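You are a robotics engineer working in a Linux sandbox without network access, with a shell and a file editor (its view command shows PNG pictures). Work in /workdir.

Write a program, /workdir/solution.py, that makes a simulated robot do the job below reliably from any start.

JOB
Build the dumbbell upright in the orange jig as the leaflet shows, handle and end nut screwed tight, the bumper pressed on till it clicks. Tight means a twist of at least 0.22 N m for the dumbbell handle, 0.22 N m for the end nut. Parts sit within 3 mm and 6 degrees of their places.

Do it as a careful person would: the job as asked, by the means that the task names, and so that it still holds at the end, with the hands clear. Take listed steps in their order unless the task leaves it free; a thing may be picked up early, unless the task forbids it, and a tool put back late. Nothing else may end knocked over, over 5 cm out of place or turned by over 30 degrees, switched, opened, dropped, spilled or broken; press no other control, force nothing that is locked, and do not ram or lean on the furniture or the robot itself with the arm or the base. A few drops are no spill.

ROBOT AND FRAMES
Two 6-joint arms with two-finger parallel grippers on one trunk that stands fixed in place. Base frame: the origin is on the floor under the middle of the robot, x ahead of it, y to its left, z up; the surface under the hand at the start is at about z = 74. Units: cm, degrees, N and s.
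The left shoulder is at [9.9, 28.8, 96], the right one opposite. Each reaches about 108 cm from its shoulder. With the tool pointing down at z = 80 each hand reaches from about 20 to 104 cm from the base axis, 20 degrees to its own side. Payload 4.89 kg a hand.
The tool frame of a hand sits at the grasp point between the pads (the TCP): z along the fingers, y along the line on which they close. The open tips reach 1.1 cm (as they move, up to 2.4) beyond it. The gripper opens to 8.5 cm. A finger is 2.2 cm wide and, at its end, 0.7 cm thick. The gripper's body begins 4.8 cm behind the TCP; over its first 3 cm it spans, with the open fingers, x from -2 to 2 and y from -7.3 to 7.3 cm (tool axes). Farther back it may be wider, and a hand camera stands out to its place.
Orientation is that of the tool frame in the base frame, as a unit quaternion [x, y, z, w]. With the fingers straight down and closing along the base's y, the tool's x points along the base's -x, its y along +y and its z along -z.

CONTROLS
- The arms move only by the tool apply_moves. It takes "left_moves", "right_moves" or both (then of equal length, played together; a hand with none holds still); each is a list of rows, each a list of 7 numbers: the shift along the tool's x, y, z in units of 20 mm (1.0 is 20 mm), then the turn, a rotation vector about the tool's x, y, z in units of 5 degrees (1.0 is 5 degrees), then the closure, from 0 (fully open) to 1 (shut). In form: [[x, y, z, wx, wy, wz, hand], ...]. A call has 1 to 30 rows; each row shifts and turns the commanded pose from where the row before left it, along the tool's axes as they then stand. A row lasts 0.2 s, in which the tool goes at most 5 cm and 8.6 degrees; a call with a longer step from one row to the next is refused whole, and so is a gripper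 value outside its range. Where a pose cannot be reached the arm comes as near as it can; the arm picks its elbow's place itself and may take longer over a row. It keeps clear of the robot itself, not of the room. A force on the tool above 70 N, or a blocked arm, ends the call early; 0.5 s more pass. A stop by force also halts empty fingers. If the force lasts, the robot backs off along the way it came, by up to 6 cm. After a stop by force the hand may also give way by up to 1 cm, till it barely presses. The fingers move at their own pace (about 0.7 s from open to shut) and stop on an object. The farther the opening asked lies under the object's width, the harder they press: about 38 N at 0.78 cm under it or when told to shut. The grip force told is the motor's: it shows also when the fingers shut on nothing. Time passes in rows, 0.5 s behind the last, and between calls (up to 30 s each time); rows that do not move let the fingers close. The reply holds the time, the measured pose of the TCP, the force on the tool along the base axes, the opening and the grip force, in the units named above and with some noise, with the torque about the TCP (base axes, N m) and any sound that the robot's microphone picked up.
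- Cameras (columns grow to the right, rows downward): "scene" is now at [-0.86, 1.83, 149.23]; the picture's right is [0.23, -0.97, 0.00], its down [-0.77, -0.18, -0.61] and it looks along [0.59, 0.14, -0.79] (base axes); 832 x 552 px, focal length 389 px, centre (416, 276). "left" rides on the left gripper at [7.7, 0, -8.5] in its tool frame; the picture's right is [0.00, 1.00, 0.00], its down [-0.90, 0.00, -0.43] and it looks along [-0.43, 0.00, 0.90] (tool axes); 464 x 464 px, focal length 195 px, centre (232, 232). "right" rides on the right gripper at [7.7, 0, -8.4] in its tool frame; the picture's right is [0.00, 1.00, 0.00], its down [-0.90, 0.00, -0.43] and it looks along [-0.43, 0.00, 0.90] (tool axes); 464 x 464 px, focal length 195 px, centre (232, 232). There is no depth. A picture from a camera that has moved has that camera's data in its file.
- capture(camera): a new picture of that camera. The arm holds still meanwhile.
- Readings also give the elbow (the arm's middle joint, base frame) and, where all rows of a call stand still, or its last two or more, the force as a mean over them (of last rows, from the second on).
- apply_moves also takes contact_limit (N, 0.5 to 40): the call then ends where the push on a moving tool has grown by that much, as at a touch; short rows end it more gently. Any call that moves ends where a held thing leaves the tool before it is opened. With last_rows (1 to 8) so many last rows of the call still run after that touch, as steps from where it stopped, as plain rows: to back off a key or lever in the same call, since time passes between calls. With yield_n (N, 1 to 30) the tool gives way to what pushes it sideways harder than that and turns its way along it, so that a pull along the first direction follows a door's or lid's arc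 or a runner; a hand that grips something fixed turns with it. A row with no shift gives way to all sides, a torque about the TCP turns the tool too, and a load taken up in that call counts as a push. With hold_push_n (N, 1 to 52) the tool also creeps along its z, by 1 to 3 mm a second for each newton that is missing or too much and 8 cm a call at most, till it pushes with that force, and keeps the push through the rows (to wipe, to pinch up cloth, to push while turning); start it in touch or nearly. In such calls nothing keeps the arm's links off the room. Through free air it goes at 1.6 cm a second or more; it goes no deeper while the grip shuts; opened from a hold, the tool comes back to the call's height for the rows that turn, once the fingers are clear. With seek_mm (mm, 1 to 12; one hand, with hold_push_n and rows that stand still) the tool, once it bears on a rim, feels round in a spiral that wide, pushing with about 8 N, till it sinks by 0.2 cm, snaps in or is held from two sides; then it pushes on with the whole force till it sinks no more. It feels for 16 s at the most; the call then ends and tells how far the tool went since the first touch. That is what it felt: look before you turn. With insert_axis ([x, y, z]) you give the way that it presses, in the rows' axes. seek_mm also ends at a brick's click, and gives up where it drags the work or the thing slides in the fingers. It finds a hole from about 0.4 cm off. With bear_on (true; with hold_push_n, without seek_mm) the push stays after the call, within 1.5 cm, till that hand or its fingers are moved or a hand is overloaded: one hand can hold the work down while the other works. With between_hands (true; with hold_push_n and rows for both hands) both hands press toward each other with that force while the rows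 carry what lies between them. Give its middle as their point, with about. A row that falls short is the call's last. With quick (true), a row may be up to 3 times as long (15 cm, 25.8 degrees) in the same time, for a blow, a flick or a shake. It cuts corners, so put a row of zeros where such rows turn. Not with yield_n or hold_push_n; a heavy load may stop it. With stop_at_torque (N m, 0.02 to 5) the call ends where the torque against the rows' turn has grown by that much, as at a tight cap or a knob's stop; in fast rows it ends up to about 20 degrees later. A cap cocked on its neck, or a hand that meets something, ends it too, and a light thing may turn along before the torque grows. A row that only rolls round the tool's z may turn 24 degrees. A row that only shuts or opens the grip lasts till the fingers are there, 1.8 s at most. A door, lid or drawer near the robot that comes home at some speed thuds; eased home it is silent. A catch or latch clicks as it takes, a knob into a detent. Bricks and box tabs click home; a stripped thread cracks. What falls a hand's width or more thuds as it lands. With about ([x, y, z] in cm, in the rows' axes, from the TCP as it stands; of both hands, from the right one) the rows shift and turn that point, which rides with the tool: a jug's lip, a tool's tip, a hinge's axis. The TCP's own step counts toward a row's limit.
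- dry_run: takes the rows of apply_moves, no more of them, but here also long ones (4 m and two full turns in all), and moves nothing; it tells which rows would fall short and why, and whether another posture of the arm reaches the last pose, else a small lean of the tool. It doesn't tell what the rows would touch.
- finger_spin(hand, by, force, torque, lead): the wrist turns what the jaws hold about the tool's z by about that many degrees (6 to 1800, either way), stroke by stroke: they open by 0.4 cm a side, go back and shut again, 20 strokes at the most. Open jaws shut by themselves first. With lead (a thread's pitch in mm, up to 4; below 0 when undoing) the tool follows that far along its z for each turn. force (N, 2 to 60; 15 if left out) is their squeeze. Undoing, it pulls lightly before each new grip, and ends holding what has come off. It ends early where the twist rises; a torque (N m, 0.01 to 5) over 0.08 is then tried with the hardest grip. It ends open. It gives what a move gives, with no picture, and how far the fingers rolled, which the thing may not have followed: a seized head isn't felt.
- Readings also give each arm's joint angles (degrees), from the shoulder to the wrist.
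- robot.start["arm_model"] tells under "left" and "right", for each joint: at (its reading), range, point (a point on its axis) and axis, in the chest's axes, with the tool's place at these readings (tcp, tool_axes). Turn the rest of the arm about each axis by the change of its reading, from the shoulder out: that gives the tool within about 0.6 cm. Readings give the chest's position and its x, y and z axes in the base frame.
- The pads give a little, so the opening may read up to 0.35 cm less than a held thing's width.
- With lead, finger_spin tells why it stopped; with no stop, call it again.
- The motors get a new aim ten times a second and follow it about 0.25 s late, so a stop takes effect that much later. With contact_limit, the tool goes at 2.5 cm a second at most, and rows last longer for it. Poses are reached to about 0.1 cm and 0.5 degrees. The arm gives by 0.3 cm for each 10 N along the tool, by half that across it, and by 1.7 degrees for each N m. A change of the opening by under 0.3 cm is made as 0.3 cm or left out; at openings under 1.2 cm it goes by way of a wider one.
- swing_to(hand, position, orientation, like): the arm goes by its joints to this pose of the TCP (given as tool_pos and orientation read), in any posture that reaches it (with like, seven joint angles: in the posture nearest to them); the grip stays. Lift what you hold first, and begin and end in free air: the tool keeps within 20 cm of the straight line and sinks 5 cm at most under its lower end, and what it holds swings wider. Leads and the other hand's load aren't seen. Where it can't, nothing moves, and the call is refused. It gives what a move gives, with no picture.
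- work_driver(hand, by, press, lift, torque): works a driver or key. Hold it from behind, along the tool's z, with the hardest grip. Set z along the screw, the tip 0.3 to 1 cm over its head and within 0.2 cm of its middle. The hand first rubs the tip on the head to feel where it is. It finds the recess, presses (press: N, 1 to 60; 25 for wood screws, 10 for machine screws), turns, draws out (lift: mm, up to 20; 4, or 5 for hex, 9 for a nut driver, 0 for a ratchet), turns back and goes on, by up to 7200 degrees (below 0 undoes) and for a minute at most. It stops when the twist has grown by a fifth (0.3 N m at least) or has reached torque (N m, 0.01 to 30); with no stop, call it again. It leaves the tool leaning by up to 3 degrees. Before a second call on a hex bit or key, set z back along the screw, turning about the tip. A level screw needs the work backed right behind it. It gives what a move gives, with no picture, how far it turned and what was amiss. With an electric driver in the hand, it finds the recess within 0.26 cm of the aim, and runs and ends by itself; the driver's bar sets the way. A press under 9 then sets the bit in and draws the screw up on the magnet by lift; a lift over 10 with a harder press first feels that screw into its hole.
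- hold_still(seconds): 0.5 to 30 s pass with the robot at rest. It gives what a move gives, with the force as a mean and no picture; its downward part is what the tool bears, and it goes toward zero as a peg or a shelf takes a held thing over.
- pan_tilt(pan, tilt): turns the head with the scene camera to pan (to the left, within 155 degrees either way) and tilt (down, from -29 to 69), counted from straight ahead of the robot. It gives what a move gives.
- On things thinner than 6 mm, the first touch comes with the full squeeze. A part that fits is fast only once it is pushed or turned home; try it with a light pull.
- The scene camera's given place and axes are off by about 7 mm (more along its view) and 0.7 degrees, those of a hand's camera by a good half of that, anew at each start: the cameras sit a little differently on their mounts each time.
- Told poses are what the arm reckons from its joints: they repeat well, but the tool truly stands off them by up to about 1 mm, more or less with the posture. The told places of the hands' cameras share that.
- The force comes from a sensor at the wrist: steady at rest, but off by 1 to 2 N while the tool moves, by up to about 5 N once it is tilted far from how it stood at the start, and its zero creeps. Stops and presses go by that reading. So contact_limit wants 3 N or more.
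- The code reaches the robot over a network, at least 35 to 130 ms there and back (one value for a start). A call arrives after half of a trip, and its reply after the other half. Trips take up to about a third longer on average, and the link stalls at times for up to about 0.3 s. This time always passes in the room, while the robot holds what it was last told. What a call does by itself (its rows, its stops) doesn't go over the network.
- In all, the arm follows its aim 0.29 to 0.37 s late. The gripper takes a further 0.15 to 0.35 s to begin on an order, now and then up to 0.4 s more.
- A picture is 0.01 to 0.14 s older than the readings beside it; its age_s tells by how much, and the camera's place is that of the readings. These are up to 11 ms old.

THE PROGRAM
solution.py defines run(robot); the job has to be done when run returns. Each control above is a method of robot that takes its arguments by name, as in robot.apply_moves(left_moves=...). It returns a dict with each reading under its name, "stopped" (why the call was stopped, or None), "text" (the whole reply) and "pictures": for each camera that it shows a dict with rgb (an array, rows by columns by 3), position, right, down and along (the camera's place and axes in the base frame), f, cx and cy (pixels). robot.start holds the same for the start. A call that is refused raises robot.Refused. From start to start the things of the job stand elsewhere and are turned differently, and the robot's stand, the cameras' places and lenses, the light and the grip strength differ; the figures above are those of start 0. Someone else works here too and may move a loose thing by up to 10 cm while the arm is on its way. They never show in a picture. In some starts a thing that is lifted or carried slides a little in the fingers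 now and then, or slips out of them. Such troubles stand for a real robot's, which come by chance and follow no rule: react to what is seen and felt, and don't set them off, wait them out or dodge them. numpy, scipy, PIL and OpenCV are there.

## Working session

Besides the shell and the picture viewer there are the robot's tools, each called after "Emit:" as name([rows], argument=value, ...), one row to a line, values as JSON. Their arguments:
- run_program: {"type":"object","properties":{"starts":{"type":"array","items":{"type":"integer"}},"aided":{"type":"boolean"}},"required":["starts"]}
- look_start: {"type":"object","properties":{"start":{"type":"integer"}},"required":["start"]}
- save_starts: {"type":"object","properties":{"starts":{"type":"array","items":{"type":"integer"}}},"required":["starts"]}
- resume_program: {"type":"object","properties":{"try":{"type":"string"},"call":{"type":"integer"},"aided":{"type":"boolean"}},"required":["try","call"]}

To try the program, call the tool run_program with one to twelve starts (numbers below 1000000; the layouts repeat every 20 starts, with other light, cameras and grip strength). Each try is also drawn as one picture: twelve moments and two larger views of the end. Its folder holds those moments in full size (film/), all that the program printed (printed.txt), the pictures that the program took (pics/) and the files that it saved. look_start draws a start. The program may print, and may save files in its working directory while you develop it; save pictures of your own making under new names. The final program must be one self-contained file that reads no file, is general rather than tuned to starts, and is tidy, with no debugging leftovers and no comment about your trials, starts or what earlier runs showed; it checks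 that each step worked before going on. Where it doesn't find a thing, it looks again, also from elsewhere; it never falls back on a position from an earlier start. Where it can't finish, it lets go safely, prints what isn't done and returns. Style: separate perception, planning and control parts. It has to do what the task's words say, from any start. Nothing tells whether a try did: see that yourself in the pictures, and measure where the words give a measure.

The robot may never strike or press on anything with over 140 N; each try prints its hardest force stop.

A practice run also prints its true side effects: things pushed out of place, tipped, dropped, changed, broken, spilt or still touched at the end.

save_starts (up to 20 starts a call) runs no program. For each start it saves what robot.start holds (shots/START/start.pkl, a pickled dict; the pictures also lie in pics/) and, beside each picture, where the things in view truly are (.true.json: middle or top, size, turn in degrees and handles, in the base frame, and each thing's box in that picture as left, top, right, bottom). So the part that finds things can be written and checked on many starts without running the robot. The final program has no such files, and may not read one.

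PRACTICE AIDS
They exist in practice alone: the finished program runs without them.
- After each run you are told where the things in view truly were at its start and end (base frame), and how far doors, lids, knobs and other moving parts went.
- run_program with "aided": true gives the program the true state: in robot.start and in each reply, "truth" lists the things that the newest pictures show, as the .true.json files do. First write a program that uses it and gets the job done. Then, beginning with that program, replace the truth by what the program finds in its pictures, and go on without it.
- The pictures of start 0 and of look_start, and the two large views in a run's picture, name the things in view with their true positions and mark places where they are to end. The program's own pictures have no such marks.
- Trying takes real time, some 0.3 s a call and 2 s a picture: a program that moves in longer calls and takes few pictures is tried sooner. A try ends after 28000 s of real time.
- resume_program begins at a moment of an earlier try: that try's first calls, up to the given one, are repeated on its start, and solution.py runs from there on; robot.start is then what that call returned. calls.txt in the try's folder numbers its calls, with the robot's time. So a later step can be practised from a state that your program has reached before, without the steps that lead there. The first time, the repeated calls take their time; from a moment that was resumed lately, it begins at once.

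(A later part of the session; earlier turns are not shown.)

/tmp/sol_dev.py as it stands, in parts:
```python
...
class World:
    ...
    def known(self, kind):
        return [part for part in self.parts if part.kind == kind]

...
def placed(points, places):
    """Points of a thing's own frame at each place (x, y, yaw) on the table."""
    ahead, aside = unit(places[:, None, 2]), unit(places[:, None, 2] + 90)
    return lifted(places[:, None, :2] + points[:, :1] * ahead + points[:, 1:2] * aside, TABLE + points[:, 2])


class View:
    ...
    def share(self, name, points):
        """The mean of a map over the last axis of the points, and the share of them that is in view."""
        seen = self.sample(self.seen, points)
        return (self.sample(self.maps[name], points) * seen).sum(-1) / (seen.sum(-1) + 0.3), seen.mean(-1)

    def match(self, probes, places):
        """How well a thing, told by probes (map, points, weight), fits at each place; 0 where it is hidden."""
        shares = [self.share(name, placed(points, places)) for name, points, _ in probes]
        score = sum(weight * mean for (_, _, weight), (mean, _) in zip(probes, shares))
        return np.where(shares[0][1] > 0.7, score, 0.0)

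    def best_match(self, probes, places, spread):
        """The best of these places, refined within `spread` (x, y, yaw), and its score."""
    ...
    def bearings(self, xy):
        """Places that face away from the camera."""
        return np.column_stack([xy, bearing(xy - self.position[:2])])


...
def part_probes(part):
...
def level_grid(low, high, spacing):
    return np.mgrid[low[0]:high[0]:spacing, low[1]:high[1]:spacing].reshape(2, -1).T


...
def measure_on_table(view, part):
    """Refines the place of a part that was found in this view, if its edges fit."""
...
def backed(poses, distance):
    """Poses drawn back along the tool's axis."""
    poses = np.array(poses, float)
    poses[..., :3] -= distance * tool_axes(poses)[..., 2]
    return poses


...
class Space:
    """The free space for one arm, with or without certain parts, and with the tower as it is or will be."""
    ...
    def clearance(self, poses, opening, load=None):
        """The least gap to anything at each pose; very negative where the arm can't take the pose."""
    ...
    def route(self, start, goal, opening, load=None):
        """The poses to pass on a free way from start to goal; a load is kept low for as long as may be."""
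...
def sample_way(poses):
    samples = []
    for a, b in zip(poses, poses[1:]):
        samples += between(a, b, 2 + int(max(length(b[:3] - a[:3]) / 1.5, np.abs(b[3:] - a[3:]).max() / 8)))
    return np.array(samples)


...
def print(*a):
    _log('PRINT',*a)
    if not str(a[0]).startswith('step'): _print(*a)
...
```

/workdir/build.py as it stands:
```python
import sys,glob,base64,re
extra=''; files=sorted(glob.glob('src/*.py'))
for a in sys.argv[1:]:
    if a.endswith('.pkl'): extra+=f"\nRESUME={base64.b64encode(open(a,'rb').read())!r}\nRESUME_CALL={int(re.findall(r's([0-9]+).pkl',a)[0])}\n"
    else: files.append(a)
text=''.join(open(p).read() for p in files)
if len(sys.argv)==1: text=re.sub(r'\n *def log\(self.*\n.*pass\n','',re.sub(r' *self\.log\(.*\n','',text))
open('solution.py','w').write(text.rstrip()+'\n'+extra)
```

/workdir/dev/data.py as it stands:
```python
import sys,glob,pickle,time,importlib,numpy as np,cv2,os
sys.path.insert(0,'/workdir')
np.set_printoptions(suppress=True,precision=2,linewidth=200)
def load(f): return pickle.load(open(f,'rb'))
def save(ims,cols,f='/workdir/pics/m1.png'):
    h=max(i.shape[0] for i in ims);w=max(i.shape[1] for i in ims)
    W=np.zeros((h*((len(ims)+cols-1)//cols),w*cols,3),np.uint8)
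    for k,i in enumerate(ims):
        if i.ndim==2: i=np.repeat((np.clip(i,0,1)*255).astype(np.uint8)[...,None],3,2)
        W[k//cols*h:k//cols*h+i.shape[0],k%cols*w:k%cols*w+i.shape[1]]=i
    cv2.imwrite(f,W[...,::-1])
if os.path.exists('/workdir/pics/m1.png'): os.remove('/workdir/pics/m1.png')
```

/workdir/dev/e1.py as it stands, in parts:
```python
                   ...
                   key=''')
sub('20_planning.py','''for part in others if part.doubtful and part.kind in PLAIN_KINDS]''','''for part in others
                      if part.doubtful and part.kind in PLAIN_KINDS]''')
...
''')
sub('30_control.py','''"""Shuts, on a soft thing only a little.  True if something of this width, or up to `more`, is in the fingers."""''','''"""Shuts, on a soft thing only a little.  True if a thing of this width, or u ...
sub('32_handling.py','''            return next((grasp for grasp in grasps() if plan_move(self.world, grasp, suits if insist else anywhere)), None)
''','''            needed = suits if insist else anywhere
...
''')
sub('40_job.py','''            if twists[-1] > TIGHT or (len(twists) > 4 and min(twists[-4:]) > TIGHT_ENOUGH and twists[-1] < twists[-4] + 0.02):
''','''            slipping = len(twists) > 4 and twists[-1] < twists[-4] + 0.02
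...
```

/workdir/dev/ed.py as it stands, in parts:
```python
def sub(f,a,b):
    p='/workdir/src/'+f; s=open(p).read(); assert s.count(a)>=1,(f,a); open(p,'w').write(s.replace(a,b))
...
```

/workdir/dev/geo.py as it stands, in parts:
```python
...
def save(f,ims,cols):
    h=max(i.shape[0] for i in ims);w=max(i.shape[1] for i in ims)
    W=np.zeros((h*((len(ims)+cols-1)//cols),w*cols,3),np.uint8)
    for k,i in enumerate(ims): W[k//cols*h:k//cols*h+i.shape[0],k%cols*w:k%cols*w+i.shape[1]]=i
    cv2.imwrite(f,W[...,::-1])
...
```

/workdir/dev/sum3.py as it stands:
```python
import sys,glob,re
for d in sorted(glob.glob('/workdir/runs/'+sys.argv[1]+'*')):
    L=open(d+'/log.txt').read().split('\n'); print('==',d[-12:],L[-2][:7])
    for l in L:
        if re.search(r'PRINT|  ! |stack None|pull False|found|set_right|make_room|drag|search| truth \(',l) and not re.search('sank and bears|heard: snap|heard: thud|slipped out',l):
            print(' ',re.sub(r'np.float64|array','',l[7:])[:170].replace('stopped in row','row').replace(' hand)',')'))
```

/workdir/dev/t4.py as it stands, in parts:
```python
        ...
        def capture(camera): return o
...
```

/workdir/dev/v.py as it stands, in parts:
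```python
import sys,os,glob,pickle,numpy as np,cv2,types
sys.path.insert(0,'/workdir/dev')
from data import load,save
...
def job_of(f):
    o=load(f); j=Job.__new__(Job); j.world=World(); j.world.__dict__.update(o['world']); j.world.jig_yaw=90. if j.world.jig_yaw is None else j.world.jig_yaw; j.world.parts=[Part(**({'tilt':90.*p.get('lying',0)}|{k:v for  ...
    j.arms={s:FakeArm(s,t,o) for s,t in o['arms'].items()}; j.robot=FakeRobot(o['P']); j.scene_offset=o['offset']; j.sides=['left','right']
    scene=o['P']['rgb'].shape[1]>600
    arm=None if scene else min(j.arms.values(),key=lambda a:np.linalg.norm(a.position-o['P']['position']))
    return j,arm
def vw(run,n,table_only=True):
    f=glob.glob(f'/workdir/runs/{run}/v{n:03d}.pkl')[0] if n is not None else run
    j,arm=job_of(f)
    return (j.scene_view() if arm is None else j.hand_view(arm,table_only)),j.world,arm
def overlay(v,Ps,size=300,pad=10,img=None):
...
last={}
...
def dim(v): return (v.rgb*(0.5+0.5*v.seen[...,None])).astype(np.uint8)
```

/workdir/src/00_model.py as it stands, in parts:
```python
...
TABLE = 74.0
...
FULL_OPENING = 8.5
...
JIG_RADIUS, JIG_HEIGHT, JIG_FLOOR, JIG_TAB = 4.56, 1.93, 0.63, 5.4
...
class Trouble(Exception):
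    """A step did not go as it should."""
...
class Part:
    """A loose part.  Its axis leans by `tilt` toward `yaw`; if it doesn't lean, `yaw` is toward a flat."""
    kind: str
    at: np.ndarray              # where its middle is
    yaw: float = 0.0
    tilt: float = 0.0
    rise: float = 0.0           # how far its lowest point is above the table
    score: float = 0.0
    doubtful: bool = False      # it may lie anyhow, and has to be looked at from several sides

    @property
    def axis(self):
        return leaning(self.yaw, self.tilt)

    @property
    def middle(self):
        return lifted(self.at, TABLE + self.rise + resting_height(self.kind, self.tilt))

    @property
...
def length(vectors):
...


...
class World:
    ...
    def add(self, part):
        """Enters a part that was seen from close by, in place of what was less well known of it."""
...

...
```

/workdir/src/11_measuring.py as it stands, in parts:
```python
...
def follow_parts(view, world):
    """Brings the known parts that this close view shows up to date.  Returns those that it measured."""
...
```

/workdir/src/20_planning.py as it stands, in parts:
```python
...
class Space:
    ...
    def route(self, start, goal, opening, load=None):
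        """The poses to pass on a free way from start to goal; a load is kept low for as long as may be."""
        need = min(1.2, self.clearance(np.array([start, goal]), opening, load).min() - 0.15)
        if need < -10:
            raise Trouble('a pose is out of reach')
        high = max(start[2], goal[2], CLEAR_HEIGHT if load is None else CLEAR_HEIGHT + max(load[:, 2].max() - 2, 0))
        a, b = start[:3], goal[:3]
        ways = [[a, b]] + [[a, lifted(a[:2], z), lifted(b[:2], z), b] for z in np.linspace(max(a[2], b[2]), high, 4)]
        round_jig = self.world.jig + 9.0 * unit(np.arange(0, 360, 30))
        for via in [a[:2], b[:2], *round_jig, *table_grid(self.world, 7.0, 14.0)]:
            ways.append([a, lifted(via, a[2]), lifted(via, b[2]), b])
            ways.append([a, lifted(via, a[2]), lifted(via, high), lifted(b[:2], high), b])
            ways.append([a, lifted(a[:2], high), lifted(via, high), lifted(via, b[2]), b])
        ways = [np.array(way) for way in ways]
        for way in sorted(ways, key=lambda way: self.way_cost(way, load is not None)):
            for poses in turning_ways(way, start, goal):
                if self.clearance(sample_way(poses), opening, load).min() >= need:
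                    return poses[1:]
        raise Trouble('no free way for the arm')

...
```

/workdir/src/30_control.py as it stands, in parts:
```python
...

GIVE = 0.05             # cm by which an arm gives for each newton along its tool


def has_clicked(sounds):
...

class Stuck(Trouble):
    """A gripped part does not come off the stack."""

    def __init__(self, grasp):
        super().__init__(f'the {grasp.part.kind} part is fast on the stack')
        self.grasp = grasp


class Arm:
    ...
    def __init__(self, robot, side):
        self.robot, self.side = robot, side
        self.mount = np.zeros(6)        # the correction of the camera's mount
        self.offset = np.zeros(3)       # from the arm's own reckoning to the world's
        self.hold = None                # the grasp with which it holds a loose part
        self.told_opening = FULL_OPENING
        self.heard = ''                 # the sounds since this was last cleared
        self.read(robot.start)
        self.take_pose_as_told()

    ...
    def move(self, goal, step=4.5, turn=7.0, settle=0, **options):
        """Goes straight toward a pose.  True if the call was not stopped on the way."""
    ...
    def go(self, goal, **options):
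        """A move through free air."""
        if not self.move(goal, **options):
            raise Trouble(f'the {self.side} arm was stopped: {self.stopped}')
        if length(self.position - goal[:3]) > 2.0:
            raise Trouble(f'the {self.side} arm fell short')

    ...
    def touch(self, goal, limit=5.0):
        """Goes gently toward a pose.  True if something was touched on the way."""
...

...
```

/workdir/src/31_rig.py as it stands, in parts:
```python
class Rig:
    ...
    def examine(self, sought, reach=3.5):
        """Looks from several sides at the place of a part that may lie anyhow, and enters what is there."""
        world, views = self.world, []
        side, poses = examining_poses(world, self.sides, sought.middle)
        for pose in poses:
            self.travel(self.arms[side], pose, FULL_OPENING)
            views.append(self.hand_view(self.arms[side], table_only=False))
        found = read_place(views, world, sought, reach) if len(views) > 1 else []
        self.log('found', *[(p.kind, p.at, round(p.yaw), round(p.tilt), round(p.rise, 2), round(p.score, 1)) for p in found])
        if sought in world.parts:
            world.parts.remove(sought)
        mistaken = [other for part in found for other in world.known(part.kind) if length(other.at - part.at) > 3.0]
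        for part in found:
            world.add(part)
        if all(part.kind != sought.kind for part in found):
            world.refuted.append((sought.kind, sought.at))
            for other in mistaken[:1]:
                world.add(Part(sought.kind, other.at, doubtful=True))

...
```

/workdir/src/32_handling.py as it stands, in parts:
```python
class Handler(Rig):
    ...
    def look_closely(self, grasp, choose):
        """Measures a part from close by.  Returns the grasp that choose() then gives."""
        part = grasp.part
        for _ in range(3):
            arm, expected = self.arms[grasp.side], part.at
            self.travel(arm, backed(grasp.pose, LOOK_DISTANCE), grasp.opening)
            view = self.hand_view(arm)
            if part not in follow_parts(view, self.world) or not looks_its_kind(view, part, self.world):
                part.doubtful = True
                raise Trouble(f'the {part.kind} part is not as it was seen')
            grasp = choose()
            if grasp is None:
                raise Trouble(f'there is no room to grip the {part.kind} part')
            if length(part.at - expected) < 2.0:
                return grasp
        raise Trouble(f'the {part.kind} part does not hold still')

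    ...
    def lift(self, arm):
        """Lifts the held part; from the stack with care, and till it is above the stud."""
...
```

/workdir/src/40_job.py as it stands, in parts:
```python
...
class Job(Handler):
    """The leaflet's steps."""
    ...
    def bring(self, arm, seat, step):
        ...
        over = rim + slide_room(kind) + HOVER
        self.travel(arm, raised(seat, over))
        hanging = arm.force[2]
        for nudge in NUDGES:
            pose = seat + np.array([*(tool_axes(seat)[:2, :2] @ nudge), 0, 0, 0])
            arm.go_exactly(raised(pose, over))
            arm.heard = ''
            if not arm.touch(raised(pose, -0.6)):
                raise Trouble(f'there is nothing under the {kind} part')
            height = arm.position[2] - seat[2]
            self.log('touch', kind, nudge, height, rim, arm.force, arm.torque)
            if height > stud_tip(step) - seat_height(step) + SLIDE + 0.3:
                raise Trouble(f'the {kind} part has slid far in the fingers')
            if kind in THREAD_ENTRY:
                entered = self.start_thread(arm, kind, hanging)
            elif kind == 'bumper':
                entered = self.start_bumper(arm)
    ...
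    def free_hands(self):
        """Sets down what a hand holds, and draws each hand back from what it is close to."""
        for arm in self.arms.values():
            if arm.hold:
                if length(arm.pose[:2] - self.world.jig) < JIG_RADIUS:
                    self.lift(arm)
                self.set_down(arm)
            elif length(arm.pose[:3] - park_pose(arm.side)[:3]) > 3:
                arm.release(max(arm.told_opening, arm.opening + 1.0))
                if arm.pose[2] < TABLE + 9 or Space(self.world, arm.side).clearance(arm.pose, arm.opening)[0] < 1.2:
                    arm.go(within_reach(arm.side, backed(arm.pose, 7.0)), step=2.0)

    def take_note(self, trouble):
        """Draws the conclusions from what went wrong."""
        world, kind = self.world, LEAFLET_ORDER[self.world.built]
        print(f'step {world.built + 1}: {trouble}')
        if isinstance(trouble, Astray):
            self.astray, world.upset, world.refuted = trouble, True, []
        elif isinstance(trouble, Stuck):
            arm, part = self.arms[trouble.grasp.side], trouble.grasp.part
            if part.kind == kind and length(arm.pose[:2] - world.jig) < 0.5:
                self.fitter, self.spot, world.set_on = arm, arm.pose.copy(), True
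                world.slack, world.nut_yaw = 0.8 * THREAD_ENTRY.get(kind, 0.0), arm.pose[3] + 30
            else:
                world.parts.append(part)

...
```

```bash
cd /workdir; awk '/advance 5/{p=1} p' runs/038_start2136/log.txt | head -52 | cut -c1-200; grep -n -A42 "^def measure(" src/11_measuring.py | head -60
```

```text
 213.5 c123 advance 5
 213.5 c123 set_right handle [73.34  7.85]
 213.5 c123 take handle [73.34  7.85] left [73.34  7.85 77.13  2.17  0.  ] 5.40 3.11
 215.6 c125   view 29
 216.9 c127   view 30
 225.7 c131   took [71.02  7.24] 0.85 [71.06  7.22 77.06 -2.56  0.  ] 2.89 2.82
 225.7 c131 set_down left
 235.4 c135   put [68.71 -5.71]
 235.4 c135 advance 5
 235.4 c135 set_right handle [68.71 -5.71]
 235.4 c135 take handle [68.71 -5.71] right [ 68.75  -6.55  76.79 -87.47  45.  ] 5.40 4.68
 243.5 c138   view 31
 251.6 c142   took [69.1  -5.58] 0.87 [ 69.16  -6.34  76.81 -87.45  45.  ] 4.68 2.75
 251.6 c142 set_down right
 264.0 c147   put [68.71 -5.71]
 264.0 c147 advance 5
 272.3 c150   view 32
 272.3 c150 stack [ 0.   -0.05]
 272.3 c150 take handle [68.71 -5.71] left [68.71 -5.71 88.4  42.53  0.  ] 5.40 14.83
 275.8 c152   view 33
 284.3 c156   took [68.86 -5.59] 0.78 [68.84 -5.6  88.37 42.66  0.  ] 14.75 1.15
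 287.6 c158   ! left stopped in row 4 (left hand): the held thing left the tool ['heard: thud'] [ 58.68   3.29 102.03] 0.00
 287.6 c158 PRINT step 6: the handle part slipped out of the fingers
 289.0 c159 survey
 292.7 c161   view 34
 292.7 c161   parts gre[53.7 -4.3] yel[65.1 46.5] blu[49.7  5.9] red[58.2 27.6] nut[ 77.5 -19.5] bum[68.5 28.3] han[58.2  3.4]?
 292.7 c161 advance 5
 292.7 c161 advance 5
 292.7 c161 examine handle [58.21  3.39]
 298.4 c163   view 35
 302.1 c165   view 36
 305.8 c167   view 37
 309.4 c169   view 38
 309.4 c169 found ('handle', array([58.8 ,  3.24]), 114, 0, 0.0, np.float64(32.5))
 309.4 c169 advance 5
 314.5 c171   view 39
 314.5 c171 stack [-0.   -0.01]
 314.5 c171 take handle [58.8   3.24] left [58.8   3.24 88.4  45.52  0.  ] 5.40 8.29
 318.0 c173   view 40
 318.0 c173 PRINT step 6: the handle part is not as it was seen
 319.5 c174 survey
 322.6 c176   view 41
 322.6 c176   parts gre[53.7 -4.2] yel[65.1 46.5] blu[49.7  6.1] red[58.2 27.6] nut[ 77.5 -19.5] bum[68.5 28.3] han[58.8  3.2]?
 322.6 c176 advance 5
 322.6 c176 examine handle [58.8   3.24]
 328.3 c178   view 42
 332.0 c180   view 43
 335.7 c182   view 44
 339.4 c184   view 45
 339.4 c184 found ('handle', array([58.82,  3.24]), -174, 0, 0.0, np.float64(32.1))
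 339.4 c184 advance 5
 344.2 c186   view 46
90:def measure(view, kind, start, spread, reaches=(5, 3, 2, 1.5)):
91-    """Fits a part's edges from a first guess at its state."""
92-    edges, start, image = part_edges(kind), np.array(start, float), view.rgb
93-    if kind in DISCS:
94-        # the near rim fades into the side wall, so only the far rim and the hub are used
95-        toward = (view.position - start[:3]) @ body_axes(start)
96-        edges = edges[(edges[:, 3:5] @ toward[:2] < SHAPES[kind].radius) | (length(edges[:, :2]) < HUB_RADIUS + 0.1)]
97-        image = 2 * view.maps['chroma']
98-    if kind in HEXAGONS:
99-        image = 250 * view.maps['magenta']
100-    return fit_edges([view], [image], lambda state, view: edges_in_view(view, edges, state), start, spread, reaches)
101-
102-
103-def hexagon_yaw(view, xy):
104-    """The direction of a flat of the head or the nut on the table."""
105-    corners, flats = 2.0 * unit(np.arange(30, 390, 60)), 2.15 * unit(np.arange(0, 360, 60))
106-    probes = [('plain', lifted(corners, 1.65), 1.0), ('plain', lifted(flats, 1.65), -1.0)]
107-    return view.best_match(probes, with_yaws(xy[None], np.arange(0, 60, 5)), (0.2, 0.2, 4))[0][2]
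108-
109-
110-def measure_lying_handle(view, part):
111-    """Fits the sides and ends of the black grip."""
112-    side = patch(np.linspace(GRIP.start + 0.4, GRIP.end - 0.4, 16), (-1, 1), 0)
113-    ends = patch(GRIP[:2], np.linspace(-0.5, 0.5, 7), 0)
114-
115-    def model(state, view):
116-        axis, middle = lifted(unit(state[2]), 0.0), lifted(state[:2], TABLE + SOCKET.radius)
117-        aside = np.cross(axis, view.position - middle)
118-        aside /= length(aside)
119-        toward, radius = np.cross(aside, axis), GRIP.radius + state[3]
120-        points = [(side[:, :1] - HANDLE_MIDDLE) * axis + side[:, 1:2] * radius * aside,
121-                  (ends[:, :1] - HANDLE_MIDDLE) * axis
122-                  + radius * (np.sin(ends[:, 1:2]) * aside + np.cos(ends[:, 1:2]) * toward)]
123-        return middle + np.vstack(points), np.vstack([np.tile(axis, (len(side), 1)), np.tile(aside, (len(ends), 1))])
124-    along = with_yaws(part.at + np.arange(-1.5, 1.6, 0.1)[:, None] * unit(part.yaw), [part.yaw])
125-    top = patch(np.linspace(*GRIP[:2], 20), (-0.6, 0, 0.6), 1.2) + [-HANDLE_MIDDLE, 0, SOCKET.radius]
126-    light = view.share('light', placed(top, along))[0]
127-    return fit_edges([view], [view.rgb], model, np.r_[along[np.argmin(light)], 0.0],
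128-                     np.array([1.0, 1.0, 8.0, 0.1]), (5, 3, 2))
129-
130-
131-def measure_on_table(view, part):
132-    """Refines the place of a part that was found in this view, if its edges fit."""
```

```bash
cd /workdir; cat > solution.py <<'EOF'
def run(robot):
    print([l for l in robot.start['text'].split('\n') if not l.startswith(('right','chest','head pan')) and 'joint' not in l])
    robot.capture(camera='scene'); robot.capture(camera='left')
EOF
cp solution.py /tmp/peek.py; sed -n 131,172p src/11_measuring.py
```

```text
def measure_on_table(view, part):
    """Refines the place of a part that was found in this view, if its edges fit."""
    if part.tilt:
        state, part.score = measure_lying_handle(view, part)
        yaw = state[2]
    else:
        yaw = hexagon_yaw(view, part.at) if part.kind in HEXAGONS else 0.0
        state, part.score = measure(view, part.kind, [*part.at, TABLE, yaw, 0, 0, 0], ON_TABLE)
        yaw = state[3]
    if part.score > 0.45 and part.kind == 'head':
        tip = measure(view, 'stud', [*state[:6], 0], ON_TABLE, (4, 3, 2, 1.5))
        state = tip.state if tip.quality > 0.6 else state
    if part.score > 0.45:
        part.at, part.yaw = state[:2], yaw
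    return part.score > 0.45


def follow_parts(view, world):
    """Brings the known parts that this close view shows up to date.  Returns those that it measured."""
    measured, seen = [], view.seen.copy()
    for part in sorted(world.parts, key=lambda part: (part.kind in PLAIN_KINDS, part.kind == 'handle')):
        probes, here = part_probes(part), np.array([[*part.at, part.yaw]])
        if part.askew or length(part.at - view.position[:2]) > 24:
            continue
        near = part.at + level_grid((-2.4, -2.4), (2.5, 2.5), 0.4)
        places = with_yaws(near, part.yaw + np.arange(-16, 17, 4)) if part.tilt else view.bearings(near)
        place, score = view.best_match(probes, places, (0.4, 0.4, 3 * bool(part.tilt)))
        bare, shown = view.share('table', placed(probes[0][1], here))
        if score > 0.5 and view.share('table', placed(probes[0][1], place[None]))[1][0] > 0.85:
            place = toward_stud(view, place) if part.tilt else np.r_[place[:2], part.yaw]
            part.at, part.yaw = place[:2], place[2]
            if measure_on_table(view, part):
                measured.append(part)
        elif shown[0] > 0.85 and bare[0] > 0.7:
            world.parts.remove(part)
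            continue
        if part.kind == 'handle':
            view.hide_cylinders(outline(part), 0.0)
    view.seen = seen
    return measured
```

Emit:
resume_program(try="038_start2132", call=414)

```text
start 2132: the program ran to its end; ended at 794 s after 2 calls; force stops 0; side effects: db cap is still touched; picture: runs/039_start2132/film.png
truly, at the start (base frame, cm): studded head middle [52.4, 25.7, 77.8], turned -105.0 degrees; green weight disc middle [56.4, -2.1, 74.5], turned -140.0 degrees; yellow weight disc middle [55.6, 36.4, 74.5], turned 76.0 degrees; blue weight disc middle [46.4, -6.4, 74.6], turned -6.0 degrees; red weight disc middle [39.1, 43.5, 74.7], turned 117.0 degrees; red weight disc middle [68.0, 49.4, 74.7], turned 155.0 degrees; blue weight disc middle [66.5, 4.2, 74.6], turned 80.0 degrees; yellow weight disc middle [65.0, 31.3, 74.5], turned 124.0 degrees; green weight disc middle [43.3, 23.6, 74.5], turned -118.0 degrees; dumbbell handle middle [60.4, -23.0, 75.9], turned -100.0 degrees; end nut middle [73.1, -6.0, 75.2], turned 142.0 degrees; end bumper middle [34.5, 22.6, 74.6], turned 145.0 degrees; leaflet middle [87.2, 38.8, 87.3], turned -89.0 degrees
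truly, at the end (base frame, cm): green weight disc middle [57.6, 18.9, 77.2], turned -127.0 degrees; yellow weight disc middle [57.4, 18.9, 78.3], turned 56.0 degrees; blue weight disc middle [57.2, 18.9, 79.4], turned 22.0 degrees; red weight disc middle [54.6, 19.0, 93.5], turned 83.0 degrees; red weight disc middle [56.9, 18.9, 80.7], turned 124.0 degrees; blue weight disc middle [54.4, 19.0, 94.7], turned 36.0 degrees; yellow weight disc middle [54.2, 19.1, 95.9], turned 40.0 degrees; green weight disc middle [54.1, 19.1, 96.9], turned -119.0 degrees; dumbbell handle middle [55.3, 19.0, 90.0], turned -127.0 degrees; end nut middle [53.8, 19.1, 98.6], turned -160.0 degrees; end bumper middle [57.8, 18.8, 102.1], turned 146.0 degrees; leaflet middle [87.2, 38.8, 87.3], turned -89.0 degrees
['clock: 794.1', 'left_tool_pos: [57.79, 18.8, 103.93]', 'left_orientation: [0.092, 0.996, 0.0, 0.001]', 'left_force: [0.3, 0.2, 0.5]', 'left_ft_torque: [-0.05, 0.04, -0.01]', 'left_opening: 2.99', 'left_finger_force: 13.0', 'left_elbow: [12.9, 39.99, 137.9]']
```

```bash
cd /workdir; cat > /tmp/t3.py <<'EOF'
from v import *
np.set_printoptions(suppress=True,precision=2)
j,arm=job_of('/workdir/runs/038_start2132/v065.pkl')
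goal=backed(np.array([34.5,22.6,76.49,-11.36,0.]),9)
sp=Space(j.world,'left'); r=sp.route(arm.pose,goal,8.5); print(arm.pose,r)
way=sample_way(np.vstack([arm.pose,r]))
for o in (8.5,7,6,5,0): print(o,sp.clearance(way,o).min().round(2))
v,w,arm=vw('038_start2136',40)
p=w.known('handle')[0]; pr=part_probes(p)
near = p.at + level_grid((-2.4, -2.4), (2.5, 2.5), 0.4)
pl,sc=v.best_match(pr,v.bearings(near),(0.4,0.4,0)); print(pl,sc,v.share('table', placed(pr[0][1], pl[None])))
print(v.match(pr,v.bearings(p.at[None])),[v.share(n,placed(q,v.bearings(p.at[None]))) for n,q,_ in pr])
p.at=pl[:2]; print(measure_on_table(v,p),p.score,p.at)
save([dim(v),overlay(v,[last['P'],last['P0']],464),np.repeat((v.maps['plain']*255).astype(np.uint8)[...,None],3,2)],3)
EOF
dev/py /tmp/t3.py
```

```text
[ 65.37  17.41 103.62 -10.46   0.  ] [[ 34.5   22.6   85.49 -11.36   0.  ]]
8.5 1.47
7 0.7
6 0.2
5 -0.3
0 -2.61
[59.11  3.85 44.95] 0.8717751502990723 (array([0.08], dtype=float32), array([0.72], dtype=float32))
[0.85] [(array([0.85], dtype=float32), array([0.83], dtype=float32)), (array([0.], dtype=float32), array([1.], dtype=float32))]
True 0.7291666666666666 [58.77  3.26]
```

View /workdir/pics/m1.png

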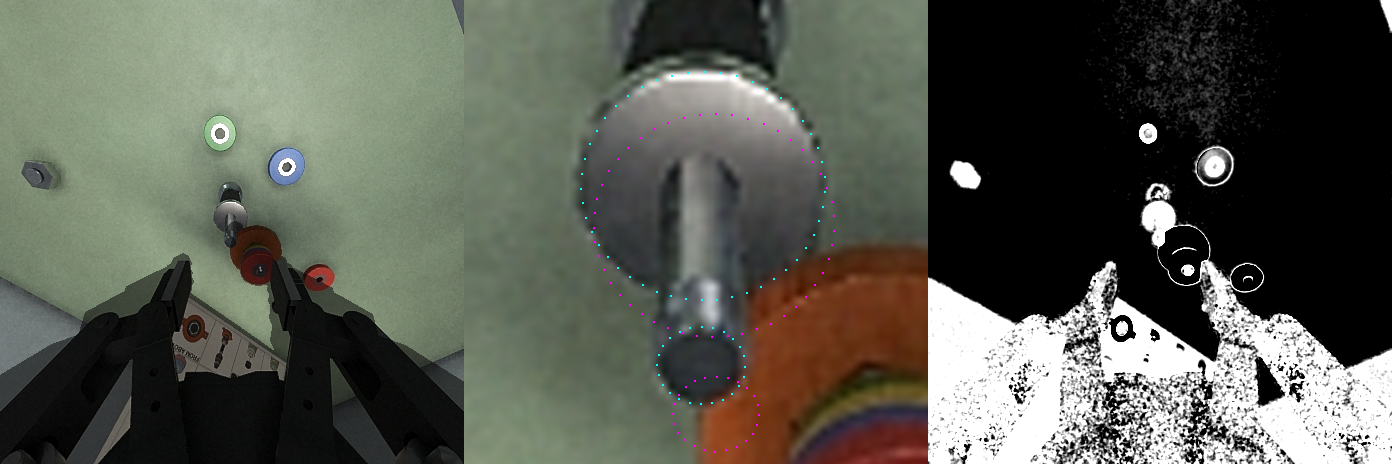

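```bash
cd /workdir; cat > /tmp/e3.py <<'EOF'
import sys; sys.path.insert(0,'/workdir/dev')
from ed import *
# 1. routes hold for every opening of an empty hand
sub('20_planning.py','''        need = min(1.2, self.clearance(np.array([start, goal]), opening, load).min() - 0.15)
        if need < -10:
''','''        widths = [opening] + [opening / 2, 0.0] * (load is None)    # empty fingers may close on the way
        needs = [min(1.2, self.clearance(np.array([start, goal]), width, load).min() - 0.15) for width in widths]
        if min(needs) < -10:
''')
sub('20_planning.py','''                if self.clearance(sample_way(poses), opening, load).min() >= need:
''','''                samples = sample_way(poses)
                if all(self.clearance(samples, width, load).min() >= need for width, need in zip(widths, needs)):
''')
# 2. wary moves
sub('30_control.py','''GIVE = 0.05             # cm by which an arm gives for each newton along its tool
''','''GIVE = 0.05             # cm by which an arm gives for each newton along its tool
WARY_TOUCH = 12.0       # N: the touch at which a wary arm stops
''')
sub('30_control.py','''class Stuck(Trouble):''','''class Unforeseen(Trouble):
    """An arm has met something where there should be free air, or nothing where the stack should be."""
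    weight = 3


class Stuck(Trouble):''')
sub('30_control.py','''        self.told_opening = FULL_OPENING
''','''        self.wary = False               # things may stand where none are known to be
        self.told_opening = FULL_OPENING
''')
sub('30_control.py','''        """A move through free air."""
        if not self.move(goal, **options):
            raise Trouble(''','''        """A move through free air.  A wary arm makes it slowly, and stops at a touch."""
        if self.wary:
            options['contact_limit'] = WARY_TOUCH
        if not self.move(goal, **options):
            raise Unforeseen(''')
sub('40_job.py',"raise Trouble(f'there is nothing under","raise Unforeseen(f'there is nothing under")
sub('40_job.py','''                if length(arm.pose[:2] - self.world.jig) < JIG_RADIUS:
                    self.lift(arm)''','''                if arm.wary or length(arm.pose[:2] - self.world.jig) < JIG_RADIUS:
                    self.lift(arm)''')
sub('40_job.py','''                if arm.pose[2] < TABLE + 9 or Space(self.world, arm.side).clearance(arm.pose, arm.opening)[0] < 1.2:
''','''                gap = min(Space(self.world, arm.side).clearance(arm.pose, width)[0] for width in (arm.opening, 0.0))
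                if arm.wary or arm.pose[2] < TABLE + 9 or gap < 1.2:
''')
sub('40_job.py','''        elif isinstance(trouble, Stuck):''','''        elif isinstance(trouble, Unforeseen):
            for arm in self.arms.values():
                arm.wary = True
        elif isinstance(trouble, Stuck):''')
# 3. two agreeing findings outweigh one poor view
sub('00_model.py','''    doubtful: bool = False      # it may lie anyhow, and has to be looked at from several sides
''','''    doubtful: bool = False      # it may lie anyhow, and has to be looked at from several sides
    confirmed: bool = False     # such a look has shown it just where it was thought to be
''')
sub('31_rig.py','''        for part in found:
            world.add(part)
''','''        for part in found:
            part.confirmed = part.kind == sought.kind and length(part.middle - sought.middle) < 0.3
            world.add(part)
''')
sub('32_handling.py','arm, expected = self.arms[grasp.side], part.at','arm, expected, yaw = self.arms[grasp.side], part.at, part.yaw')
sub('32_handling.py','''                part.doubtful = True
                raise Trouble(f'the {part.kind} part is not as''','''                part.at, part.yaw = expected, yaw
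                if part.confirmed and part in self.world.parts:
                    return grasp
                part.doubtful = True
                raise Trouble(f'the {part.kind} part is not as''')
# 4. an upright handle may show in front of the jig
sub('11_measuring.py','''        if score > 0.5 and view.share('table', placed(probes[0][1], place[None]))[1][0] > 0.85:
''','''        tall = part.kind == 'handle' and part.stands    # its top may show in front of what is left out of the view
        if score > 0.5 and (tall or view.share('table', placed(probes[0][1], place[None]))[1][0] > 0.85):
''')
EOF
python /tmp/e3.py; awk 'length>120' src/*.py | grep -v self.log; cat > /tmp/t4.py <<'EOF'
from v import *
import time
np.set_printoptions(suppress=True,precision=2)
j,arm=job_of('/workdir/runs/038_start2132/v065.pkl')
goal=backed(np.array([34.5,22.6,76.49,-11.36,0.]),9)
t=time.time(); sp=Space(j.world,'left'); r=sp.route(arm.pose,goal,8.5); print(arm.pose,r,time.time()-t)
way=sample_way(np.vstack([arm.pose,r]))
print([sp.clearance(way,o).min().round(2) for o in (8.5,7,6,5,3,0)])
for n in (40,47,54):
    v,w,arm=vw('038_start2136',n); print([(p.kind,p.at,round(p.score,2)) for p in follow_parts(v,w)])
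EOF
dev/py /tmp/t4.py; grep -n -B3 -A16 "not as it was seen" runs/038_start2121/log.txt | cut -c1-220
```

```text
[ 65.37  17.41 103.62 -10.46   0.  ] [[ 34.5   22.6  103.62 -11.03   0.  ]
 [ 34.5   22.6   85.49 -11.36   0.  ]] 0.02621769905090332
[np.float64(3.88), np.float64(3.08), np.float64(2.69), np.float64(2.41), np.float64(1.64), np.float64(1.38)]
[('green', array([53.71, -4.21]), np.float64(1.0)), ('blue', array([49.69,  6.05]), np.float64(0.94)), ('handle', array([58.77,  3.26]), np.float64(0.73))]
[('green', array([53.71, -4.24]), np.float64(1.0)), ('blue', array([49.69,  6.03]), np.float64(1.0)), ('handle', array([58.79,  3.23]), np.float64(0.68))]
[('green', array([53.69, -4.21]), np.float64(1.0)), ('blue', array([49.68,  6.06]), np.float64(1.0)), ('handle', array([58.8 ,  3.22]), np.float64(0.74))]
69- 183.9 c110 set_right handle [72.77 16.32]
70- 183.9 c110 take handle [72.77 16.32] left [72.77 16.32 77.13 64.19  0.  ] 5.40 2.20
71- 187.8 c112   view 29
72: 187.8 c112 PRINT step 6: the handle part is not as it was seen
73- 189.4 c113 survey
74- 192.8 c115   view 30
75- 192.8 c115   parts gre[ 67.2 -24.4] yel[53.8 25.7] blu[48.8 -4.1] red[43.5 21.8] han[72.8 16.3]?90 nut[53.7  5.3] bum[63.6 -1.8]
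76- 192.8 c115 advance 5
77- 192.8 c115 examine handle [72.77 16.32]
78- 198.2 c117   view 31
79- 202.0 c119   view 32
80- 205.8 c121   view 33
81- 209.6 c123   view 34
82- 209.6 c123 found
83- 209.6 c123 advance 5
84- 209.6 c123 search handle [62.77 13.74]
85- 209.6 c123 survey
86- 216.8 c125   view 35
87- 216.8 c125   parts gre[ 67.2 -24.4] yel[53.8 25.7] blu[48.8 -4.1] red[43.5 21.8] nut[53.7  5.3] bum[63.6 -1.8] han[70.5  9.7]90
88- 216.8 c125 advance 5
```

```bash
cd /workdir; cat > dev/exp_wary.py <<'EOF'

_fit=Job.bring; _once=[]
def _b(self,arm,seat,step):
    if step in (4,11) and step not in _once:
        _once.append(step); raise Unforeseen('test')
    if step==6:
        for a in self.arms.values(): a.wary=False
    return _fit(self,arm,seat,step)
Job.bring=_b
EOF
python build.py dev/debug.py dev/exp_wary.py
```

```text
(no output)
```

Emit:
run_program(starts=[2132,2136])

```text
start 2132: the program ran to its end; ended at 1190 s after 455 calls; force stops 0; side effects: none; picture: runs/040_start2132/film.png
truly, at the start (base frame, cm): studded head middle [52.4, 25.7, 77.8], turned -105.0 degrees; green weight disc middle [56.4, -2.1, 74.5], turned -140.0 degrees; yellow weight disc middle [55.6, 36.4, 74.5], turned 76.0 degrees; blue weight disc middle [46.4, -6.4, 74.6], turned -6.0 degrees; red weight disc middle [39.1, 43.5, 74.7], turned 117.0 degrees; red weight disc middle [68.0, 49.4, 74.7], turned 155.0 degrees; blue weight disc middle [66.5, 4.2, 74.6], turned 80.0 degrees; yellow weight disc middle [65.0, 31.3, 74.5], turned 124.0 degrees; green weight disc middle [43.3, 23.6, 74.5], turned -118.0 degrees; dumbbell handle middle [60.4, -23.0, 75.9], turned -100.0 degrees; end nut middle [73.1, -6.0, 75.2], turned 142.0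 degrees; end bumper middle [34.5, 22.6, 74.6], turned 145.0 degrees; leaflet middle [87.2, 38.8, 87.3], turned -89.0 degrees
truly, at the end (base frame, cm): studded head middle [57.8, 18.8, 78.4], turned -94.0 degrees; green weight disc middle [57.8, 18.8, 96.9], turned 165.0 degrees; yellow weight disc middle [57.9, 18.8, 77.9], turned 53.0 degrees; blue weight disc middle [57.8, 18.8, 79.1], turned 20.0 degrees; red weight disc middle [57.8, 18.8, 93.4], turned 79.0 degrees; red weight disc middle [57.8, 18.8, 80.4], turned 121.0 degrees; blue weight disc middle [57.8, 18.8, 94.7], turned 32.0 degrees; yellow weight disc middle [57.8, 18.8, 95.8], turned 110.0 degrees; green weight disc middle [57.8, 18.8, 76.9], turned -125.0 degrees; dumbbell handle middle [57.8, 18.8, 89.8], turned -91.0 degrees; end nut middle [57.8, 18.8, 98.6], turned -163.0 degrees; end bumper middle [57.8, 18.8, 99.8], turned 84.0 degrees
the dumbbell is built

start 2136: the program ran to its end; ended at 1498 s after 542 calls; force stops 0; side effects: none; picture: runs/040_start2136/film.png
truly, at the start (base frame, cm): studded head middle [75.2, 18.7, 77.8], turned -167.0 degrees; green weight disc middle [79.8, -3.5, 74.5], turned 163.0 degrees; yellow weight disc middle [65.2, 46.5, 74.5], turned 20.0 degrees; blue weight disc middle [52.4, -14.9, 74.6], turned -24.0 degrees; red weight disc middle [58.1, 27.7, 74.7], turned 152.0 degrees; red weight disc middle [69.3, 36.5, 74.7], turned 174.0 degrees; blue weight disc middle [49.6, 6.2, 74.6], turned -179.0 degrees; yellow weight disc middle [44.3, 50.5, 74.5], turned 124.0 degrees; green weight disc middle [53.6, -4.2, 74.5], turned -36.0 degrees; dumbbell handle middle [73.0, 7.0, 75.9], turned -11.0 degrees; end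 nut middle [77.4, -19.6, 75.2], turned -24.0 degrees; end bumper middle [68.6, 28.4, 74.6], turned -119.0 degrees; leaflet middle [89.7, 33.2, 87.3], turned -89.0 degrees
truly, at the end (base frame, cm): green weight disc middle [62.8, 13.8, 76.9], turned 178.0 degrees; yellow weight disc middle [62.8, 13.9, 95.8], turned -10.0 degrees; blue weight disc middle [62.9, 13.8, 79.1], turned -8.0 degrees; red weight disc middle [62.8, 13.9, 93.4], turned 136.0 degrees; red weight disc middle [62.8, 13.9, 80.4], turned 149.0 degrees; blue weight disc middle [62.8, 13.9, 94.7], turned 178.0 degrees; yellow weight disc middle [62.9, 13.8, 77.9], turned 74.0 degrees; green weight disc middle [62.8, 13.9, 96.9], turned -90.0 degrees; dumbbell handle middle [62.8, 13.8, 89.8], turned -115.0 degrees; end nut middle [62.8, 13.8, 98.6], turned -110.0 degrees; end bumper middle [62.8, 13.8, 99.8], turned -132.0 degrees
the dumbbell is built
```

```bash
cd /workdir; python dev/sum3.py 040 | grep -v "set_right handle" | cut -c1-160; python build.py dev/debug.py
```

```text
== 40_start2132 1190.2 
  c69   ! right row 5 (right): the held thing left the tool [] [53.59 13.86 81.12] 0.00
  c81 found
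  c90 found ('green', ([54.78,  6.69]), -63, 0, 0.0, (28.2))
  c161 PRINT step 5: test
  c327   ! right row 3 (right): the held thing left the tool [] [73.04 -5.92 81.21] 2.95
  c339 found ('nut', ([73.41, -6.13]), -39, 0, 0.0, (22.8))
  c427 PRINT step 12: test
  c455 PRINT the dumbbell is built
== 40_start2136 1497.6 
  c49   ! left row 3 (left): the held thing left the tool [] [75.22 18.79 83.95] 0.00
  c60 found ('head', ([75.63, 18.86]), 59, 0, 0.0, (17.2))
  c68   ! left row 1 (left): the held thing left the tool [] [70.59 18.38 86.29] 0.00
  c79 found ('head', ([70.55, 18.6 ]), -5, 0, 0.0, (18.9))
  c105   ! right row 18 (right): the held thing left the tool [] [62.84 13.86 79.78] 1.15
  c117 found ('green', ([62.85, 13.84]), 83, 0, (2.24), (17.5))
  c158 PRINT step 5: test
  c220 PRINT step 6: the handle part has slid far in the fingers
  c242 found ('handle', ([68.95, -2.48]), -112, 0, 0.0, (33.2))
  c317   ! right row 2 (right): the held thing left the tool [] [51.74 10.43 81.  ] 3.78
  c330 found ('blue', ([51.88,  9.75]), -98, 0, 0.0, (34.4))
  c388   ! right row 6 (right): the held thing left the tool [] [66.94 -6.8  81.19] 0.00
  c400 found ('nut', ([ 72.16, -13.04]), -86, 90, 0.0, (15.0))
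  c400 set_right nut [ 72.16 -13.04]
  c418 found ('nut', ([68.28, -5.32]), 151, 0, 0.0, (22.0))
  c511 PRINT step 12: test
  c542 PRINT the dumbbell is built
```

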